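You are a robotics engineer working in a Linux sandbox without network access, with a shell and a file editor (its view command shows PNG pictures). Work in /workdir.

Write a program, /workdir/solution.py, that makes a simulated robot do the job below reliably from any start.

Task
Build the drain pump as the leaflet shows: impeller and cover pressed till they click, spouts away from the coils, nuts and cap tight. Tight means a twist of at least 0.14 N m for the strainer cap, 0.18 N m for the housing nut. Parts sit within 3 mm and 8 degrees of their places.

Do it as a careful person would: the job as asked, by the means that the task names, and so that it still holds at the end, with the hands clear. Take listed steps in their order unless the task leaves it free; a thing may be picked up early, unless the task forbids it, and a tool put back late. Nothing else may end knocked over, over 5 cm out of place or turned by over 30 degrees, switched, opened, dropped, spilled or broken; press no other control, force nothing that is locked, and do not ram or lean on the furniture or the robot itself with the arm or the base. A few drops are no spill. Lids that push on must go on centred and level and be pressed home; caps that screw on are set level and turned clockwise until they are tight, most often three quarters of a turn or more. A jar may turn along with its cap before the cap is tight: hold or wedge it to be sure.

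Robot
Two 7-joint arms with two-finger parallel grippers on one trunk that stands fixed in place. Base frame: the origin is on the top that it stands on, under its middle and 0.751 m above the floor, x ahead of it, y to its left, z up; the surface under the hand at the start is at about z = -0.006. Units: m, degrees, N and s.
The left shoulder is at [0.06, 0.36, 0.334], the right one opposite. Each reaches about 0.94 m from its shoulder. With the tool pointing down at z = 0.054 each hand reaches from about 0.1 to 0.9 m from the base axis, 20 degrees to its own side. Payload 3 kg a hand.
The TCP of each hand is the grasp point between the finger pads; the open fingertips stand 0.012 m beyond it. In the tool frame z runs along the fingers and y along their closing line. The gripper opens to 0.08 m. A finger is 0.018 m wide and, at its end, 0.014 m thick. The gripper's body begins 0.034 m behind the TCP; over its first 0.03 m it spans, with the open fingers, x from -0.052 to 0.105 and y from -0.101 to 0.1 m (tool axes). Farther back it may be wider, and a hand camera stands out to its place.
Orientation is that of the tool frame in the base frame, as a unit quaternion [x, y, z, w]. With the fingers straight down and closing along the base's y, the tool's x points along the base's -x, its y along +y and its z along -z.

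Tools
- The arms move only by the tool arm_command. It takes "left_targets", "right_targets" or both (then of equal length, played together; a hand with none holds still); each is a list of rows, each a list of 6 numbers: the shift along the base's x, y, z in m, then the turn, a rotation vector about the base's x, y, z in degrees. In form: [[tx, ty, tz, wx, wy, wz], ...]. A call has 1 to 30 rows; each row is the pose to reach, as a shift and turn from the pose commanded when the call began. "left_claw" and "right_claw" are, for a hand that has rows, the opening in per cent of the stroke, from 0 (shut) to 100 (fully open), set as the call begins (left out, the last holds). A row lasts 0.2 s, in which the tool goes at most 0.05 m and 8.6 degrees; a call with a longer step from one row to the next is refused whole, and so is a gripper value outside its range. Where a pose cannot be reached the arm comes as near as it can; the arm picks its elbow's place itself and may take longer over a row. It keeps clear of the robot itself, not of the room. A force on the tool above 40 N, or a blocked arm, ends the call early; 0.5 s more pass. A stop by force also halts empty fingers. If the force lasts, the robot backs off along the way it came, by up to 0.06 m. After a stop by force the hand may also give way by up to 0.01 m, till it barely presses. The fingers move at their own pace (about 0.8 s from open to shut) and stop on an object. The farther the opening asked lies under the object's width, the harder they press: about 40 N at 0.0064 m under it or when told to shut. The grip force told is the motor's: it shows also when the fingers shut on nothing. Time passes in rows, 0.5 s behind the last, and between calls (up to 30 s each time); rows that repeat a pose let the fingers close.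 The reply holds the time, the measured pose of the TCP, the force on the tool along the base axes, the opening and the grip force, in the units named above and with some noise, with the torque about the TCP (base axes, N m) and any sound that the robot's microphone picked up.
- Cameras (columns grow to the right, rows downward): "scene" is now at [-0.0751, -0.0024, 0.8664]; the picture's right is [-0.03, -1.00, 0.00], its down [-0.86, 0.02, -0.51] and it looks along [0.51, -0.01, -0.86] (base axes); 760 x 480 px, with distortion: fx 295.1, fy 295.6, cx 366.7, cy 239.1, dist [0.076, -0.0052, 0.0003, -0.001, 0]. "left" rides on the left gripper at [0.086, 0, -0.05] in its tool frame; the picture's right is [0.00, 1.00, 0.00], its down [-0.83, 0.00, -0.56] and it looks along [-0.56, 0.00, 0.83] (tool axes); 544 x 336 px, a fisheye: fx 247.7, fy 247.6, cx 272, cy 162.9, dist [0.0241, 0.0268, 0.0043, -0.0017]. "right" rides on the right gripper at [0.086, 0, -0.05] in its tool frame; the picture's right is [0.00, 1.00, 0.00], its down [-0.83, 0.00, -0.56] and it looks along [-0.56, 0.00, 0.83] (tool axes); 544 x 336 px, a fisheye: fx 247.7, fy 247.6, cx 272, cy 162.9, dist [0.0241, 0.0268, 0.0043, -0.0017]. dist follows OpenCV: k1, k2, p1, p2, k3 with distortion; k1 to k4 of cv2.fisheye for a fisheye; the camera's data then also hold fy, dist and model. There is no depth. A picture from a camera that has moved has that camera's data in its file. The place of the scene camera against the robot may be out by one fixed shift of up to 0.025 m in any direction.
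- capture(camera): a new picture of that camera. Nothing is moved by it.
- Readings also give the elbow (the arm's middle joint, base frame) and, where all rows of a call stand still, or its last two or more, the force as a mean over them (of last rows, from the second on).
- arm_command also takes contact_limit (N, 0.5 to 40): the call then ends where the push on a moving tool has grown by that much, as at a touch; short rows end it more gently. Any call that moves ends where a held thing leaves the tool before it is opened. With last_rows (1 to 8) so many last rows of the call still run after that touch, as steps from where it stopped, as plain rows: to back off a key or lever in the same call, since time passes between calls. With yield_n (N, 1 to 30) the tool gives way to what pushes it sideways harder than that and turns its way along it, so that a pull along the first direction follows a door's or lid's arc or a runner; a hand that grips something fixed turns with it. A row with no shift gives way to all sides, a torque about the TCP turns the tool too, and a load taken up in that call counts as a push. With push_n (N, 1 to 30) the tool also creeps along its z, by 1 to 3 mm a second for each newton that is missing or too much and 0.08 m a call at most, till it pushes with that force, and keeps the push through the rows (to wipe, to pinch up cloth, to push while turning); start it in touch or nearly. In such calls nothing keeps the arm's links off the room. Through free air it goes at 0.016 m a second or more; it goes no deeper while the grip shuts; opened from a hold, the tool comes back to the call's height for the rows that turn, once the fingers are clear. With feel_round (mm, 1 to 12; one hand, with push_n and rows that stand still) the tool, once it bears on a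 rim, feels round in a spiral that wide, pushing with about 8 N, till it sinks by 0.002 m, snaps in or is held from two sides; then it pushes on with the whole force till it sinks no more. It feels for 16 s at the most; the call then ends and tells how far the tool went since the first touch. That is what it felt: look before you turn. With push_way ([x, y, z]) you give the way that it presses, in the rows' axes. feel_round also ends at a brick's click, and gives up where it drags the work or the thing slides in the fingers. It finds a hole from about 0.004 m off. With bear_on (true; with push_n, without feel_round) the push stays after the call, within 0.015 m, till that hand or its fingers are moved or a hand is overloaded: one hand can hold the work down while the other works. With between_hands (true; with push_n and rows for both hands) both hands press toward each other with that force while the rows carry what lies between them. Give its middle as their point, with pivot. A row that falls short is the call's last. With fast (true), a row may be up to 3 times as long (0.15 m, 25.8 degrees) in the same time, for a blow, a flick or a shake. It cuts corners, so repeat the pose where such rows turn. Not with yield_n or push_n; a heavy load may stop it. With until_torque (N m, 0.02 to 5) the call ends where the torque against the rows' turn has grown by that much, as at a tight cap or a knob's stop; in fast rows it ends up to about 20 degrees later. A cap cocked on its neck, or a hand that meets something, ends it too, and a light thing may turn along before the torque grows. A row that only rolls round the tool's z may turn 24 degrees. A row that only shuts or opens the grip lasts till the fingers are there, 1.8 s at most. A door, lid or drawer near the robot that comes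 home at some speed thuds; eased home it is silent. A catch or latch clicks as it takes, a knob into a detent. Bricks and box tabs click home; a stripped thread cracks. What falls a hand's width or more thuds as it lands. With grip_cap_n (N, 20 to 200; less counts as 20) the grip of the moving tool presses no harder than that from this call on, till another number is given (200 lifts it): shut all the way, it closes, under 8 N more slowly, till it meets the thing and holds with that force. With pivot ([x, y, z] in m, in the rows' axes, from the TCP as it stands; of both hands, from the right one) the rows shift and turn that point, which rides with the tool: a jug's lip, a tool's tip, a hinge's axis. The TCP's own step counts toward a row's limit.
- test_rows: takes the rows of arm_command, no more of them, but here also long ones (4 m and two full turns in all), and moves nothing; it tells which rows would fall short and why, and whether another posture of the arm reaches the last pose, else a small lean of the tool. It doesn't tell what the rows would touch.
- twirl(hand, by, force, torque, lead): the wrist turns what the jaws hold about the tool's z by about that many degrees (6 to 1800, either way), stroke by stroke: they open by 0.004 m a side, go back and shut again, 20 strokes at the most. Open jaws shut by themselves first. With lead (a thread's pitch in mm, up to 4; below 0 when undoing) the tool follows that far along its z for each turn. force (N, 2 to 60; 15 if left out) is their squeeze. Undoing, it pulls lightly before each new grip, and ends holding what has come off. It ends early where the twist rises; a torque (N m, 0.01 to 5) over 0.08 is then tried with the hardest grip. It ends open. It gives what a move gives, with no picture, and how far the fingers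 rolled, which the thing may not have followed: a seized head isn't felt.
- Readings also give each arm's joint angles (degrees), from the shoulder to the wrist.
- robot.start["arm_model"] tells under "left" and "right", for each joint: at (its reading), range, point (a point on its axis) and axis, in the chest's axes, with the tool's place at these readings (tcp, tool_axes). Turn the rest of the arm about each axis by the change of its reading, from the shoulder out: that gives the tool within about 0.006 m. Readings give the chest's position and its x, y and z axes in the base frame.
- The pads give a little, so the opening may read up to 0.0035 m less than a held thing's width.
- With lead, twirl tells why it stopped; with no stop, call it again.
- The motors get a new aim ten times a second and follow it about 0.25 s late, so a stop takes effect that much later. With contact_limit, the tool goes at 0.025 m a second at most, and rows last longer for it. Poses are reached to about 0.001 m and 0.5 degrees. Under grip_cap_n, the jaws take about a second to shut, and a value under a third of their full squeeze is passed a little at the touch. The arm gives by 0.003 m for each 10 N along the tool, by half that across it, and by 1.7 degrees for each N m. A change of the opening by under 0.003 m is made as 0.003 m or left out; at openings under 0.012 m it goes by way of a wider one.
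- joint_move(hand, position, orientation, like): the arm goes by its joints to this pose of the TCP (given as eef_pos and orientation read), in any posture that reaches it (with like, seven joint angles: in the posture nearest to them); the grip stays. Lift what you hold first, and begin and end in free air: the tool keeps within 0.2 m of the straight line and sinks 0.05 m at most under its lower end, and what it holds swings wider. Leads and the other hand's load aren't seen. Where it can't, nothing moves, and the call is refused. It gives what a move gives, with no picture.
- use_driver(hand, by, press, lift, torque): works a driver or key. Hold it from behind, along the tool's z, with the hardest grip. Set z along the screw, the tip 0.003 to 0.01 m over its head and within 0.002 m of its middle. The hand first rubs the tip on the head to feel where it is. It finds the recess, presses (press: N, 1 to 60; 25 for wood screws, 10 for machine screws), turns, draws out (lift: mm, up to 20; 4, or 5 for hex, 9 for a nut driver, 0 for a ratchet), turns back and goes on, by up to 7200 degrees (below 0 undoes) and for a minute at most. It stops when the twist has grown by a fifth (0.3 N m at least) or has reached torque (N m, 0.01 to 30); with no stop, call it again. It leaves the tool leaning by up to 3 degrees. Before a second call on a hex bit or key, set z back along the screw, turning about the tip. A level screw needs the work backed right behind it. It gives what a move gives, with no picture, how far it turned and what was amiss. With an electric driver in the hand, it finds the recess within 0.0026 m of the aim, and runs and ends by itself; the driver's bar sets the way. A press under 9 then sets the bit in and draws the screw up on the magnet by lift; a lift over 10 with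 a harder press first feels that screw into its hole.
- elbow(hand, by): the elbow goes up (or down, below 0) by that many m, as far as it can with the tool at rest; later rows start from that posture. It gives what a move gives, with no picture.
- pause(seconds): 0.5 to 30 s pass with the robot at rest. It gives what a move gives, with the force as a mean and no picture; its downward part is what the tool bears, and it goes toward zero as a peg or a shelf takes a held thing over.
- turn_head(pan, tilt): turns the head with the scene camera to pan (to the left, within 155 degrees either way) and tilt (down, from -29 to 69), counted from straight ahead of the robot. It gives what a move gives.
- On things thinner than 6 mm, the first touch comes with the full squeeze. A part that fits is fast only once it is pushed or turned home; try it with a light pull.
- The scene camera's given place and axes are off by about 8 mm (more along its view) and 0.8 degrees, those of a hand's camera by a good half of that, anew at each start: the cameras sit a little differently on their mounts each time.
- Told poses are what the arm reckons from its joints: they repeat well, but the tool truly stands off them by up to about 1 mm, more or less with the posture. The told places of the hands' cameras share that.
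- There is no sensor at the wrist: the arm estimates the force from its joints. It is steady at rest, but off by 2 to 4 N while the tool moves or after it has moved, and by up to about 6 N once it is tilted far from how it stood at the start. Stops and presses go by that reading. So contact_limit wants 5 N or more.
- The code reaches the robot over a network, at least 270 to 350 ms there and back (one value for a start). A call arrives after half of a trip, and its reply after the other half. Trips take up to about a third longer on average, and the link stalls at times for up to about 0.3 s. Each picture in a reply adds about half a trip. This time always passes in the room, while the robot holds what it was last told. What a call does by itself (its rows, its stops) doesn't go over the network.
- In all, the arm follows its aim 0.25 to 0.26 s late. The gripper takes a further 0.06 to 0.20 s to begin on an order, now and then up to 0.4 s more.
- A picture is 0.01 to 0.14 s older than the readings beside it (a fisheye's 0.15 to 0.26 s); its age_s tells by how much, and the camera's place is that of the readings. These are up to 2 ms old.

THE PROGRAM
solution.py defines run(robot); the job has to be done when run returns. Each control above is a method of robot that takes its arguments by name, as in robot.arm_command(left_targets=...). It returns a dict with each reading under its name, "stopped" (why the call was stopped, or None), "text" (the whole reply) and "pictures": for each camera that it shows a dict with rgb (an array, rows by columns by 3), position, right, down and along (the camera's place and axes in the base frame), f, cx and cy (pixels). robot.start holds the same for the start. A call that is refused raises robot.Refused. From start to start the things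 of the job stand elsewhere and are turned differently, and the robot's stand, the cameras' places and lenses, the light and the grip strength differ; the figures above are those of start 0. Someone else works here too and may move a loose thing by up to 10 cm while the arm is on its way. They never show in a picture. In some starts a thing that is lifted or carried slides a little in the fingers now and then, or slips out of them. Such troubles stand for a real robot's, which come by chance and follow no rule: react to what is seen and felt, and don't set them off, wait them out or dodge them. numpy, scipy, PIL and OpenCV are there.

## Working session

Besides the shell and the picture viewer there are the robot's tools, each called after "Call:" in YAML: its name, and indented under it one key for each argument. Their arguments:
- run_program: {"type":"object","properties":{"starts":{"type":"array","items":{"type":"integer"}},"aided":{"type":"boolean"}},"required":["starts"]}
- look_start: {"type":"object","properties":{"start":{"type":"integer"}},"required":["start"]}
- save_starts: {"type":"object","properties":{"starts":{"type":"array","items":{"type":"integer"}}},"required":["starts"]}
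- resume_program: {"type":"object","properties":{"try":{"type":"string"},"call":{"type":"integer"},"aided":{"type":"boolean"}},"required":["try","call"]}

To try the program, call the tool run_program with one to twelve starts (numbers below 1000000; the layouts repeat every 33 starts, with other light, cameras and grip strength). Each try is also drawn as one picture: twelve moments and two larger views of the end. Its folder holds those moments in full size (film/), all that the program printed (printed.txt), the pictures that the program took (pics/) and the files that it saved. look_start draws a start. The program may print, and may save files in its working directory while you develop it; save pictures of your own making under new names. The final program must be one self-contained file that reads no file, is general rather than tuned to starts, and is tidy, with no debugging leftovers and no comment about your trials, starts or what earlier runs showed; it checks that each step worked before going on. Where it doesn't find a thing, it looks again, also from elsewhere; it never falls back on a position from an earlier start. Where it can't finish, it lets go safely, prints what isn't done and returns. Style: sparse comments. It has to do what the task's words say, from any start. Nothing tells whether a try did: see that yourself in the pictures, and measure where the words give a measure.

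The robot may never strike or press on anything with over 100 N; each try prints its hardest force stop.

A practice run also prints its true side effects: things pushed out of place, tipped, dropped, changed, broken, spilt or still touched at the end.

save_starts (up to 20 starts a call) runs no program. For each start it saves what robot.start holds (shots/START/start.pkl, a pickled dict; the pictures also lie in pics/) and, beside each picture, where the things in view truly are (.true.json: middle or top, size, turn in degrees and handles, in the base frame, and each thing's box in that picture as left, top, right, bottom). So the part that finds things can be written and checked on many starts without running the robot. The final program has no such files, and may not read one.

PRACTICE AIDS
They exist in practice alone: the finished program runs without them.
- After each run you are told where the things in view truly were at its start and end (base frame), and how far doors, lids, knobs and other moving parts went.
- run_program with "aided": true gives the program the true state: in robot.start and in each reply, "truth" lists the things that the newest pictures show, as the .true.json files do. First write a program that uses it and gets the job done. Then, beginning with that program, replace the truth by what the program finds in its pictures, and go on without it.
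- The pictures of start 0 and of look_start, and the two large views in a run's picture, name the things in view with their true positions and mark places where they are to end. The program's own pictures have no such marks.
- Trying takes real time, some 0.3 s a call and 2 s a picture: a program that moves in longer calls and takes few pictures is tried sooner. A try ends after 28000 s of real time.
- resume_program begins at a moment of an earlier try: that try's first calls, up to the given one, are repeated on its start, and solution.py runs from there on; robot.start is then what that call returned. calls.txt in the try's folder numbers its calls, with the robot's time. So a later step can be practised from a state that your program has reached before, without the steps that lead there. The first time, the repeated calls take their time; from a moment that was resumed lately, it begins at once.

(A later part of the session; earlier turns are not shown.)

```bash
cd /workdir; wc -l src/*.py dev/*.py dev/*.sh; cat src/a_geom.py src/b_kin.py src/c_shapes.py
```

```text
    98 src/a_geom.py
    96 src/b_kin.py
   157 src/c_shapes.py
    66 src/d_models.py
   211 src/e_vision.py
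   139 src/f_search.py
   346 src/g_arm.py
   139 src/h_cell.py
   215 src/i_scout.py
   184 src/j_plan.py
   300 src/k_fit.py
    31 dev/ba.py
    28 dev/bench.py
    45 dev/dims.py
     5 dev/dog.py
    17 dev/e1.py
    34 dev/e2.py
    44 dev/e3.py
    10 dev/ed.py
    25 dev/fake.py
    20 dev/fitnut.py
    15 dev/lg.py
    49 dev/load.py
    20 dev/loadbench.py
     9 dev/m1.py
    15 dev/m2.py
    15 dev/m2b.py
    37 dev/m2c.py
    22 dev/m3.py
   126 dev/mlib.py
    10 dev/mont.py
    38 dev/plan2.py
    45 dev/plan_test.py
    20 dev/probe.py
    17 dev/probe_an.py
    16 dev/probe_an2.py
    36 dev/probe_an3.py
    12 dev/probe_an4.py
    14 dev/probe_an5.py
    15 dev/replay.py
    15 dev/s1.py
     6 dev/showpics.py
    23 dev/stats.py
    11 dev/strokes.py
     7 dev/truth.py
    29 dev/why.py
   126 dev/wrap.py
    54 dev/xlib.py
    14 dev/bench.sh
     2 dev/build.sh
  3028 total
"""Builds the drain pump of the leaflet: rotor, bearing, impeller, seal, housing, nuts, strainer, cap, cover.

Poses are 4 x 4 matrices in the base frame. Lengths are in metres unless marked MM, angles in degrees.
"""
import contextlib
import copy
import dataclasses
import functools
import itertools

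import cv2
import numpy as np
from scipy import ndimage
from scipy.spatial.distance import cdist
from scipy.spatial.transform import Rotation

MM = 0.001
X, Y, Z = np.eye(3)


# ---------------------------------------------------------------- geometry

def norm(v):
    return np.linalg.norm(v, axis=-1)


def unit(v):
    v = np.asarray(v, float)
    return v / (norm(v)[..., None] + 1e-12)


def shift(x=0.0, y=0.0, z=0.0):
    pose = np.eye(4)
    pose[:3, 3] = x, y, z
    return pose


def turn(axis, degrees=1.0):
    pose = np.eye(4)
    pose[:3, :3] = cv2.Rodrigues(np.radians(np.asarray(axis, float) * degrees))[0]
    return pose


def inverse(pose):
    back = np.eye(4)
    back[:3, :3] = pose[:3, :3].T
    back[:3, 3] = -pose[:3, 3] @ pose[:3, :3]
    return back


def apply(pose, points):
    return np.asarray(points) @ pose[:3, :3].T + pose[:3, 3]


def placed(pose, position):
    pose = pose.copy()
    pose[:3, 3] = position
    return pose


def difference(a, b):
    """Shift and rotation vector, in base axes, that take pose a to pose b."""
    return np.r_[b[:3, 3] - a[:3, 3], Rotation.from_matrix(b[:3, :3] @ a[:3, :3].T).as_rotvec(degrees=True)]


def stepped(pose, step):
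    return placed(turn(step[3:]) @ pose, pose[:3, 3] + step[:3])


def angle(a, b):
    return float(np.degrees(np.arccos(np.clip(unit(a) @ unit(b), -1, 1))))


def swing(a, b):
    """The shortest turn from direction a to direction b."""
    axis = np.cross(a, b)
    if norm(axis) < 1e-9:
        axis = np.cross(a, X if abs(a[0]) < 0.9 else Y)
    return turn(unit(axis), angle(a, b))


def heading(v):
    return float(np.degrees(np.arctan2(v[1], v[0])))


def tilt(pose):
    return angle(pose[:3, 2], Z)


def wrap(degrees, period=360.0):
    return (degrees + period / 2) % period - period / 2


def hand_pose(yaw, lean=0.0):
    """The tool pointing down; a lean raises its camera side."""
    return turn(Z, yaw) @ turn(Y, 180 + lean)


# ---------------------------------------------------------------- kinematics

UPPER_ARM, FOREARM, ELBOW_OFFSET, WRIST_OFFSET, HAND_LENGTH = 0.316, 0.384, 0.0825, 0.088, 0.207
LINKS = [(0, 0, 0), (0, 0, -90), (0, UPPER_ARM, 90), (ELBOW_OFFSET, 0, 90), (-ELBOW_OFFSET, FOREARM, -90),
         (0, 0, 90), (WRIST_OFFSET, 0, 90)]
LINK_POSES = [turn(X, twist) @ shift(along, 0, up) for along, up, twist in LINKS]


def dot(a, b):
    return (a * b).sum(-1)


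class Chain:
    """Forward and inverse kinematics of one arm, for many postures at once."""

    def __init__(self, start, side):
        model = start["arm_model"][side]
        self.shoulder = np.add(model["point"][0], start["chest position"])
        self.low, self.high = np.array(model["range"]).T
        mirror = np.sign(model["axis"][0][2])
        self.signs = np.array([mirror, 1, mirror, -1, mirror, -1, mirror])
        self.zeros = np.array([0, 0, 0, 0, 0, 180.0, 180.0])

    def frames(self, postures):
        """Frames of the seven links and of the tool."""
        q = np.radians(np.atleast_2d(postures) * self.signs + self.zeros)
        joint = np.tile(np.eye(4), (len(q), 1, 1))
        pose, frames = shift(*self.shoulder), []
        for i, link in enumerate(LINK_POSES):
            joint[:, 0, 0] = joint[:, 1, 1] = np.cos(q[:, i])
            joint[:, 1, 0] = np.sin(q[:, i])
            joint[:, 0, 1] = -joint[:, 1, 0]
            pose = pose @ link @ joint
            frames.append(pose)
        return np.stack(frames + [pose @ shift(z=HAND_LENGTH)], axis=1)

    def tool(self, posture):
        return self.frames(posture)[0, 7]

    def slack(self, postures):
        return np.minimum(postures - self.low, self.high - postures)

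    def postures(self, pose):
        """Postures within the joint ranges that reach a tool pose, one per last joint angle and branch."""
        last = np.arange(self.low[6] + 2, self.high[6] - 2, 3.0) * self.signs[6] + self.zeros[6]
        q7, wrist, lean = (g.ravel() for g in np.meshgrid(np.radians(last), [1, -1], [1, -1]))
        z7 = pose[:3, 2]
        x6 = np.outer(np.cos(q7), pose[:3, 0]) - np.outer(np.sin(q7), pose[:3, 1])
        reach = pose[:3, 3] - HAND_LENGTH * z7 - WRIST_OFFSET * x6 - self.shoulder
        upper, fore = np.hypot(UPPER_ARM, ELBOW_OFFSET), np.hypot(FOREARM, ELBOW_OFFSET)
        kink = np.arctan(ELBOW_OFFSET / UPPER_ARM) + np.arctan(ELBOW_OFFSET / FOREARM)
        with np.errstate(invalid="ignore"):
            bend = np.pi + kink - np.arccos((upper ** 2 + fore ** 2 - dot(reach, reach)) / (2 * upper * fore))
            cos, sin = np.cos(bend), np.sin(bend)
            along = FOREARM + UPPER_ARM * cos + ELBOW_OFFSET * sin
            across = ELBOW_OFFSET * (cos - 1) - UPPER_ARM * sin
            a, b = dot(reach, x6), -reach @ z7
            q6 = np.arctan2(a, b) + wrist * np.arccos(along / np.hypot(a, b))
        z5 = np.sin(q6)[:, None] * x6 - np.outer(np.cos(q6), z7)
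        x5 = np.cos(q6)[:, None] * x6 + np.outer(np.sin(q6), z7)
        x4 = (reach - along[:, None] * z5) / across[:, None]
        z3 = cos[:, None] * z5 - sin[:, None] * x4
        x3 = sin[:, None] * z5 + cos[:, None] * x4
        q1 = np.arctan2(lean * z3[:, 1], lean * z3[:, 0])
        q2 = lean * np.arccos(np.clip(z3[:, 2], -1, 1))
        z2 = np.stack([-np.sin(q1), np.cos(q1), 0 * q1], axis=1)
        q3 = np.arctan2(dot(x3, z2), dot(x3, np.cross(z2, z3)))
        q5 = np.arctan2(dot(x5, np.cross(z5, x4)), dot(x5, x4))
        q = (np.degrees(np.stack([q1, q2, q3, -bend, q5, q6, q7], axis=1)) - self.zeros) * self.signs
        q = q[np.isfinite(q).all(1)]
        middle = (self.low + self.high) / 2
        q = middle + wrap(q - middle)
        return q[self.slack(q).min(1) > 1.5]

    def follow(self, posture, poses):
        """Postures that track a row of poses with the least joint motion, as far as that is possible."""
        q, track = np.array(posture, float), []
        for pose in poses:
            for _ in range(12):
                frames = self.frames(q)[0]
                error = difference(frames[7], pose)
                if norm(error[:3]) < 0.1 * MM and norm(error[3:]) < 0.05:
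                    break
                axes = frames[:7, :3, 2] * self.signs[:, None]
                jacobian = np.c_[np.cross(axes, frames[7, :3, 3] - frames[:7, :3, 3]), axes].T
                eased = np.clip(self.slack(q) / 12, 0.05, 1)[:, None] * jacobian.T
                error[3:] = np.radians(error[3:])
                q = q + np.clip(np.degrees(eased @ np.linalg.solve(jacobian @ eased + 1e-5 * np.eye(6), error)), -8, 8)
            else:
                break
            if self.slack(q).min() < 1:
                break
            track.append(q)
        return np.reshape(track, (-1, 7))


# ---------------------------------------------------------------- shapes

EDGE_STEP = 2 * MM


class Box:
    """A block between two corners, in mm, with rounded edges."""

    def __init__(self, low, high, bevel=0.0, pose=np.eye(4), seen=True):
        low, high = np.minimum(low, high) * MM, np.maximum(low, high) * MM
        self.half, self.bevel, self.seen = (high - low) / 2, bevel * MM, seen
        self.pose = pose @ shift(*(low + high) / 2)

    def distance(self, points):
        out = np.abs(apply(inverse(self.pose), points)) - self.half + self.bevel
        return norm(np.maximum(out, 0)) + np.minimum(out.max(-1), 0) - self.bevel

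    def creases(self):
        """Rows of point, tangent and the normals of the two faces that meet there."""
        half, axes = self.half - self.bevel, np.eye(3)
        for i, s, t in itertools.product(range(3), (-1, 1), (-1, 1)):
            count = max(2, int(2 * half[i] / EDGE_STEP))
            one, two = s * axes[i - 1], t * axes[i - 2]
            points = np.outer((np.arange(count) + 0.5) / count * 2 - 1, axes[i]) * half + (one + two) * half
            yield np.stack(np.broadcast_arrays(points, axes[i], one, two), axis=1)

    def flanks(self, eye):
        return np.zeros((0, 3, 3))


class Drum:
    """A cylinder or tube about z, in mm, with rounded edges."""

    def __init__(self, radius, low, high, bore=0.0, bevel=0.0, pose=np.eye(4), seen=True):
        self.radius, self.bore, self.bevel, self.seen = radius * MM, bore * MM, bevel * MM, seen
        self.half = np.array([radius, radius, (high - low) / 2]) * MM
        self.pose = pose @ shift(z=(low + high) / 2 * MM)

    def distance(self, points):
        p = apply(inverse(self.pose), points)
        r = np.hypot(p[..., 0], p[..., 1])
        side = (np.maximum(r - self.radius, self.bore - r) if self.bore else r - self.radius) + self.bevel
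        end = np.abs(p[..., 2]) - self.half[2] + self.bevel
        return np.hypot(np.maximum(side, 0), np.maximum(end, 0)) + np.minimum(np.maximum(side, end), 0) - self.bevel

    def creases(self):
        for (radius, out), up in itertools.product(((self.radius, 1), (self.bore, -1)), (-1, 1)):
            if radius:
                a = np.linspace(0, 2 * np.pi, max(16, int(2 * np.pi * radius / EDGE_STEP)), endpoint=False)
                radial = np.c_[np.cos(a), np.sin(a), 0 * a]
                points = radial * (radius - out * self.bevel) + up * (self.half[2] - self.bevel) * Z
                yield np.stack(np.broadcast_arrays(points, np.cross(Z, radial), out * radial, up * Z), axis=1)

    def flanks(self, eye):
        """Rows of point, tangent and normal along the two lines where the wall turns away from the eye."""
        eye = apply(inverse(self.pose), eye)
        if norm(eye[:2]) < 1.2 * self.radius:
            return np.zeros((0, 3, 3))
        a = np.arctan2(eye[1], eye[0]) + np.arccos(self.radius / norm(eye[:2])) * np.array([-1, 1])
        count = max(1, int(2 * self.half[2] / EDGE_STEP))
        rows = np.zeros((count, 2, 3, 3))
        rows[:, :, 2, 0], rows[:, :, 2, 1], rows[:, :, 1, 2] = np.cos(a), np.sin(a), 1
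        rows[:, :, 0] = rows[:, :, 2] * self.radius
        rows[:, :, 0, 2] = ((np.arange(count)[:, None] + 0.5) / count * 2 - 1) * (self.half[2] - self.bevel)
        return carried(self.pose, rows.reshape(-1, 3, 3))


def carried(pose, rows):
    rows = rows @ pose[:3, :3].T
    rows[:, 0] += pose[:3, 3]
    return rows


class Shape:
    """A union of solids that knows its distance field and the edges it shows to an eye."""

    def __init__(self, *solids):
        self.solids = solids
        corners = np.array(list(itertools.product((-1, 1), repeat=3)))
        corners = np.concatenate([apply(s.pose, corners * s.half) for s in solids])
        self.low, self.high = corners.min(0), corners.max(0)
        self.middle, self.reach = (self.low + self.high) / 2, norm(self.high - self.low) / 2

    def creases(self):
        rows = [(carried(s.pose, r), s) for s in self.solids if s.seen for r in s.creases()]
        bevels = np.concatenate([np.full(len(r), s.bevel) for r, s in rows])[:, None]
        rows = np.concatenate([r for r, _ in rows])
        corner = rows[:, 0] + bevels * (rows[:, 2] + rows[:, 3])
        filled = sum(self.distance(corner + 0.7 * MM * (s * rows[:, 2] + t * rows[:, 3])) < 0
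                     for s, t in ((1, 1), (1, -1), (-1, 1)))
        real = (filled == 0) | (filled == 2)
        return rows[real], bevels[real]

    def corners(self):
        """For each solid, points along its edges."""
        rows = [(carried(s.pose, np.concatenate([np.r_[r[::4], r[-1:]] for r in s.creases()])), s) for s in self.solids]
        return [r[:, 0] + 0.7 * s.bevel * (r[:, 2] + r[:, 3]) for r, s in rows]

    def points(self):
        return np.concatenate(self.corners)

    def joined(self, other, pose):
        solids = [copy.copy(solid) for solid in other.solids]
        for solid in solids:
            solid.pose = pose @ solid.pose
        return Shape(*self.solids, *solids)

    def skin(self, step):
        """Points all over the surface, about a step apart."""
        axes = [np.arange(low - step / 4, high + step, step) for low, high in zip(self.low, self.high)]
        grid = np.stack(np.meshgrid(*axes), axis=-1).reshape(-1, 3)
        grid = grid[np.abs(self.distance(grid)) <= step / 2]
        gaps = self.distance(grid)
        outward = unit(np.stack([self.distance(grid + 1e-6 * axis) - gaps for axis in (X, Y, Z)], axis=1))
        points = np.r_[self.points, grid - gaps[:, None] * outward]
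        return points[self.distance(points) > -0.5 * MM]

    def distance(self, points):
        return np.min([s.distance(points) for s in self.solids], axis=0)

    def hides(self, points, eye):
        """Which of the points this shape hides from the eye."""
        way, length = unit(eye - points), norm(eye - points)
        with np.errstate(divide="ignore", invalid="ignore"):
            ends = np.stack([(self.low - points) / way, (self.high - points) / way])
        gone = np.maximum(np.nanmax(ends.min(0), axis=1), MM)
        leave = np.minimum(np.nanmin(ends.max(0), axis=1), length)
        hidden, live = np.zeros(len(points), bool), np.flatnonzero(gone < leave)
        probes = np.arange(6) * 1.5 * MM
        while len(live):
            gaps = self.distance(points[live, None] + (gone[live, None] + probes)[..., None] * way[live, None])
            hidden[live] = gaps.min(1) < -0.15 * MM
            gone[live] += probes[-1] + np.maximum(gaps[:, -1], 1.5 * MM)
            live = live[~hidden[live] & (gone[live] < leave[live])]
        return hidden

    def edges(self, eye, most):
        """Visible edge points with their tangents and outward normals, and how much each counts."""
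        rows, bevels = self.creases
        facing = dot(rows[:, 2:], unit(eye - rows[:, :1]))
        front = facing.max(1) > 0
        rows, bevels, facing = rows[front], bevels[front], facing[front]
        outline = facing.min(1) <= 0
        mix = np.where(outline[:, None], np.abs(facing[:, ::-1]), 1.0)
        normals = unit((rows[:, 2:] * mix[..., None]).sum(1))
        rows = np.stack([rows[:, 0] + bevels * normals, rows[:, 1], normals], axis=1)
        distinct = outline | (facing.min(1) > 0.15)
        flanks = np.concatenate([s.flanks(eye) for s in self.solids if s.seen])
        rows, trust = np.r_[rows[distinct], flanks], np.r_[0.4 + 0.6 * outline[distinct], np.ones(len(flanks))]
        rows, trust = rows[::len(rows) // most + 1], trust[::len(rows) // most + 1] * (len(rows) // most + 1)
        shown = ~self.hides(rows[:, 0], eye)
        return rows[shown], (trust * norm(np.cross(rows[:, 1], unit(eye - rows[:, 0]))))[shown]
```

```bash
cd /workdir; cat src/d_models.py src/e_vision.py
```

```text
def both_sides(make):
    return [make(s) for s in (-1, 1)]


STUD = 62.0
TERMINAL = -61.0
MOTOR = Shape(
    Box((-80, -75, 0), (80, 50, 6), 1.2),
    Drum(34, 54, 60, bore=17, bevel=1),
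    Drum(20.1, 59, 63, bore=17, bevel=0.7),
    Drum(18, 6, 59.5, bore=10.7),
    Box((-16, -72, 6), (16, -50, 44), 0.8),
    Box((-9, TERMINAL - 5, 44), (9, TERMINAL + 5, 54), 1.2),
    Box((-33, -62, 6), (33, -50, 34), seen=False),
    *both_sides(lambda s: Box((25 * s, -13, 54), (74 * s, 13, 60), 1.2)),
    *both_sides(lambda s: Drum(3, 60, 80, bevel=1, pose=shift(s * STUD * MM))),
    *both_sides(lambda s: Drum(6, 6, 54, pose=shift(s * STUD * MM))),
    *both_sides(lambda s: Box((7 * s, -55, 6), (41.5 * s, -25, 39.5), 3)),
    *both_sides(lambda s: Box((17 * s, -25, 6), (32 * s, 20, 35), 0.5)))
ROTOR = Shape(Drum(10, 0, 36, bevel=1), Drum(6, 36, 54, bevel=0.5), Drum(3, 54, 66, bevel=1))
BEARING = Shape(Drum(16, 0, 12, bore=6.8, bevel=1))
IMPELLER = Shape(Drum(20, 0, 2, bevel=0.5), Drum(7, 2, 18, bevel=0.7),
                 *[Box((-19.2, -1, 2), (19.2, 1, 13), pose=turn(Z, a)) for a in (0, 60, 120)])
SEAL = Shape(Drum(26, 0, 9, bore=21.3, bevel=1))
STRAINER = Shape(Drum(18.4, 0, 30, bore=15.8, bevel=1), Drum(17, 0, 2, seen=False), Drum(6, 2, 50, bevel=0.5))
CAP = Shape(Drum(28.3, 0, 29, bevel=1))
NUT = Shape(Drum(12.6, 6, 21, bore=3.5, bevel=1.2), Drum(5.6, 6, 22, bore=3.3), Drum(7, 0, 6, bore=3.3))
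COVER = Shape(Box((-13, -9, 0), (13, 9, 18), 0.3))
HOUSING = Shape(
    Drum(30, 0, 41, bevel=0.5),
    Drum(24, 41, 78, bore=19, bevel=0.5),
    Drum(10.8, 22, 57, bore=8, bevel=0.8, pose=shift(z=53 * MM) @ turn(X, -90)),
    Drum(9, 22, 63, bore=5.6, bevel=0.8, pose=shift(9.7 * MM, 0, 22 * MM) @ turn(Z, -12) @ turn(X, -90)),
    *both_sides(lambda s: Box((25 * s, -12, 0), (58 * s, 12, 6), 0.5)),
    *both_sides(lambda s: Box((66 * s, -12, 0), (74 * s, 12, 6), 0.5)),
    *[Box((56 * s, 4 * t, 0), (68 * s, 12 * t, 6), 0.5) for s in (-1, 1) for t in (-1, 1)],
    *both_sides(lambda s: Drum(8, 0, 6, bore=3.6, pose=shift(s * STUD * MM))))
BOARD_HEIGHT = 8 * MM
ROTOR_BOARD = Shape(Box((-120, -95, 0), (120, 95, 8), 0.8), Drum(15.6, 8, 20, bore=11, pose=shift(0.07, -0.05)))
HOUSING_BOARD = Shape(Box((-120, -100, 0), (120, 100, 8), 0.8))
LEAFLET = Shape(Box((-2, -222, -5), (2, 222, 308), pose=turn(Y, 29.8)), Box((135, -222, 0), (192, 222, 200)))
UNSEEN = Shape(Box((450, -700, 0), (900, 700, 280)))
MAST = Shape(Drum(55, -10, 90), Box((-100, -36, 80), (50, 36, 125)), Box((-50, -22, 0), (25, 22, 800)),
             Box((-160, -70, 760), (30, 70, 950)))
ARM_FOOT = Shape(Drum(75, -10, 50), Drum(62, 0, 300), Box((-155, -95, -10), (10, 95, 40)),
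                 Box((-140, -65, 0), (0, 65, 110)))
ARM_FOOT_GUARD = Shape(*ARM_FOOT.solids, Drum(92, -100, 175, bevel=35))
FOOT_PLATE = Shape(Box((-160, -97, -10), (97, 97, 0)))
HAND = Shape(Box((-19.5, -101, -66), (19.5, 101, -34), 4),
             Box((-25, -100, -105), (25, 100, -56), 8),
             Box((-52, -18, -88), (-19, 18, -49)),
             Box((-38, -52, -88), (-19, 52, -43)),
             Box((-14, -22, -14), (14, 22, 14), pose=shift(0.099, 0, -0.069) @ turn(Y, -34)),
             Box((20, -8, -100), (85, 8, -72)),
             Box((-25, -95, -150), (25, 95, -100), 15))
PAD_HALF, PAD_TIP = 8.8, 11.5


@functools.lru_cache(maxsize=None)
def fingers(gap_mm):
    g = gap_mm / 2
    return Shape(*both_sides(lambda s: Box((-PAD_HALF, s * g, -6), (PAD_HALF, s * (g + 14.5), PAD_TIP))),
                 *both_sides(lambda s: Box((-9, s * (g + 10), -16), (9, s * (g + 21), -6))),
                 *both_sides(lambda s: Box((-10, s * (g + 17), -36), (10, s * (g + 27), -15))))


# ---------------------------------------------------------------- pictures

def camera_pose(picture):
    pose = shift(*picture["position"])
    pose[:3, :3] = Rotation.from_matrix(np.c_[picture["right"], picture["down"], picture["along"]]).as_matrix()
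    return pose


def sample(image, pixels):
    flat = np.asarray(pixels, np.float32).reshape(-1, pixels.shape[-2], 2)
    values = cv2.remap(image, flat, None, cv2.INTER_LINEAR, borderMode=cv2.BORDER_REPLICATE)
    return values.reshape(pixels.shape[:-1] + image.shape[2:])


class Camera:
    """A hand's fisheye: its lens, its place on the hand as told, and its place as measured."""

    def __init__(self, picture, told):
        self.focal = np.array([picture["f"], picture["fy"]])
        self.centre = np.array([picture["cx"], picture["cy"]])
        self.dist = np.r_[picture["dist"][::-1], 1.0]
        self.size = np.array(picture["rgb"].shape[1::-1])
        self.told = self.mount = told

    def pixels(self, points):
        r = np.hypot(points[..., 0], points[..., 1]) + 1e-12
        theta = np.arctan2(r, points[..., 2])
        return (theta * np.polyval(self.dist, theta ** 2) / r)[..., None] * points[..., :2] * self.focal + self.centre

    def rays(self, pixels):
        flat = (np.asarray(pixels, float) - self.centre) / self.focal
        theta = r = norm(flat) + 1e-12
        for _ in range(8):
            theta = r / np.polyval(self.dist, theta ** 2)
        return np.concatenate([flat * (np.sin(theta) / r)[..., None], np.cos(theta)[..., None]], axis=-1)

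    def covers(self, pixels):
        inside = (pixels > 4).all(-1) & (pixels < self.size - (5, 45)).all(-1)
        return inside & (norm(pixels - self.centre) < FIELD * self.focal[0])


class View:
    """One picture of a hand camera."""

    def __init__(self, camera, picture, gap, load=None):
        self.camera = camera
        self.in_hand = [(fingers(round(gap / MM)), np.eye(4))] + ([(load.part.shape, load.pose)] if load else [])
        self.told = camera_pose(picture)
        self.image = cv2.GaussianBlur(picture["rgb"].astype(np.float32), (0, 0), 0.6)

    @property
    def tool(self):
        return self.told @ inverse(self.camera.told)

    @property
    def pose(self):
        return self.tool @ self.camera.mount

    def grain(self):
        channels = self.image @ CONTRAST
        return oriented(channels, edge_level(cv2.blur(channels[..., 0], (7, 7))))

    def pixels(self, points):
        return self.camera.pixels(apply(inverse(self.pose), points))

    def screens(self, others, sought=None):
        """All that may hide something in this view, as pairs of shape and pose."""
        return [(shape, self.tool @ pose) for shape, pose in self.in_hand if shape is not sought] + list(others)

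    def openness(self, others):
        """For each pixel, 0 on the hand, on what stands up from the table and at the border, and 1 well clear."""
        mask = np.zeros(self.image.shape[:2], np.uint8)
        cv2.circle(mask, self.camera.centre.astype(int), int(FIELD * self.camera.focal[0]), 1, -1)
        mask[FINGER_ROW:] = mask[0] = mask[:, [0, -1]] = 0
        fade = np.minimum(cv2.distanceTransform(mask, cv2.DIST_L2, 3) / 30, 1)
        for corners in outlines(self.screens(others), flat=False):
            points = apply(inverse(self.pose), corners)
            points = points[unit(points)[:, 2] > -0.3]
            if len(points):
                cv2.fillConvexPoly(mask, cv2.convexHull(self.camera.pixels(points).astype(np.int32)), 0)
        return fade * np.minimum(cv2.distanceTransform(mask, cv2.DIST_L2, 3) / 6, 1)


def is_flat(corners):
    size = np.ptp(corners, axis=0)
    return size[2] < 0.011 and norm(size) > 0.3


def outlines(things, flat):
    solids = [apply(pose, corners) for shape, pose in things for corners in shape.corners]
    return [corners for corners in solids if is_flat(corners) == flat]


class Sight:
    """The edges that a shape should show in a view, and where the picture has them."""

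    def __init__(self, view, shape, pose, others=(), most=2000):
        self.view = view
        eye = view.pose[:3, 3]
        rows, trust = shape.edges(apply(inverse(pose), eye), most)
        points = apply(pose, rows[:, 0])
        shown = view.camera.covers(view.pixels(points))
        line = np.linspace(apply(pose, shape.middle), eye, 12)
        for other, place in view.screens(others, shape):
            if norm(line - apply(place, other.middle)).min() < shape.reach + other.reach + 0.01:
                shown &= ~other.hides(apply(inverse(place), points), apply(inverse(place), eye))
        self.rows, self.trust = rows[shown], trust[shown]

    def project(self, pose):
        rows = carried(inverse(self.view.pose) @ pose, self.rows)
        rows[:, 1:] = rows[:, :1] + 0.1 * MM * rows[:, 1:]
        at, ahead, out = self.view.camera.pixels(rows).transpose(1, 0, 2)
        across = unit(ahead - at)[:, ::-1] * (1, -1)
        return at, across * np.where(dot(across, out - at) < 0, -1, 1)[:, None]

    def measure(self, pose, spread, search=0):
        """Finds the nearest clear edge across each model edge, within about twice the spread in pixels.

        With search, the whole outline is first moved by up to that many pixels to where it fits best.
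        """
        at, self.across = self.project(pose)
        if not len(at):
            self.found, self.offset, self.weight = at, np.zeros(0), np.zeros(0)
            return
        if search:
            moves = np.mgrid[-search:search + 1, -search:search + 1].reshape(2, -1).T
            grain = sample(self.view.grain, moves[:, None] + at)
            fits = grain.reshape(len(moves), -1) @ (doubled(self.across) * self.trust[:, None]).ravel()
            at = at + moves[np.argmax(fits * (1 - 0.15 * dot(moves, moves) / search ** 2))]
        steps = np.arange(-int(4 * spread) - 3, int(4 * spread) + 4) * 0.5
        line = at[:, None] + steps[:, None] * self.across[:, None]
        along = (self.across[:, ::-1] * (1, -1))[:, None]
        profile = sum(sample(self.view.image, line + k * along) for k in (-1, 0, 1)) / 3
        slope = norm((profile[:, 2:] - profile[:, :-2]) @ CONTRAST)
        slope /= edge_level(profile.mean((1, 2)))[:, None]
        before, middle, after = slope[:, :-2], slope[:, 1:-1], slope[:, 2:]
        peaks = (middle >= before) & (middle > after)
        merit = peaks * middle / (1 + 0.15 * middle) * np.exp(-0.5 * (steps[2:-2] / spread) ** 2)
        top = np.arange(len(at)), merit.argmax(1)
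        bend = np.maximum(2 * middle - before - after, 1e-6)[top]
        self.offset = steps[2:-2][top[1]] + np.clip(0.25 * (after - before)[top] / bend, -0.25, 0.25)
        self.weight = peaks[top] * middle[top] ** 2 / (1 + middle[top] ** 2)
        self.found = at + self.offset[:, None] * self.across

    def misfit(self, pose):
        return dot(self.view.pixels(apply(pose, self.rows[:, 0])) - self.found, self.across)

    def support(self):
        return self.weight * np.exp(-0.5 * (self.offset / 0.8) ** 2)


CONTRAST = np.array([[0.33, 1.0, 0.4], [0.34, -1.0, 0.4], [0.33, 0.0, -0.8]], np.float32)
FIELD, FINGER_ROW = 1.08, 228
POSE_UNITS = np.array([MM, MM, MM, 1, 1, 1])


def edge_level(brightness):
    """The slope, in grey levels per pixel, from which on an edge counts."""
    return 1.2 + 0.02 * brightness


def oriented(channels, level):
    """For each pixel, how clear an edge it lies on, with twice the angle of the edge's normal."""
    gx, gy = (cv2.Sobel(channels, cv2.CV_32F, k, 1 - k, scale=1 / 8) for k in (1, 0))
    xx, yy, xy = dot(gx, gx), dot(gy, gy), dot(gx, gy)
    return np.stack([xx - yy, 2 * xy], axis=-1) / (xx + yy + 2 * level ** 2)[..., None]


def doubled(normals):
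    x, y = normals[..., 0], normals[..., 1]
    return np.stack([x * x - y * y, 2 * x * y], axis=-1).astype(np.float32)


def adjust(scenery, doubt, search=0):
    """Fits parameters to the edges in the pictures.

    scenery maps the parameters to a list of (view, shape, pose, occluders); doubt is how far each may be off.
    Returns the parameters and the sights.
    """
    doubt = np.asarray(doubt, float)
    x = np.zeros(len(doubt))
    for k, spread in enumerate((3, 2, 2, 1.5, 1, 1, 1)):
        items = scenery(x)
        if k % 3 == 0 or k == 1 and search:
            sights = [Sight(*item) for item in items]
        for sight, item in zip(sights, items):
            sight.measure(item[2], spread, 0 if k else search)

        def misfit(values):
            return np.concatenate([sight.misfit(item[2]) for sight, item in zip(sights, scenery(values))])

        errors = misfit(x)
        slopes = np.stack([(misfit(x + 0.01 * e) - errors) / 0.01 for e in np.eye(len(x))], axis=1)
        clarity, step = np.concatenate([s.weight * s.trust for s in sights]), 0 * x
        for width in np.geomspace(0.6 * spread + (0 if k else search), 0.6 * spread, 4):
            weights = clarity / (1 + ((errors + slopes @ step) / width) ** 2) ** 2
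            normal = slopes.T @ (weights[:, None] * slopes) + np.diag(doubt ** -2)
            step = -np.linalg.solve(normal, slopes.T @ (weights * errors) + x / doubt ** 2)
        x = x + step
    for sight, item in zip(sights, scenery(x)):
        sight.measure(item[2], 1.0)
    return x, sights


def support(sights):
    """The share of the expected edges that the pictures show."""
    weights = np.concatenate([s.trust for s in sights])
    return float(np.concatenate([s.support() for s in sights]) @ weights / (weights.sum() + 5))
```

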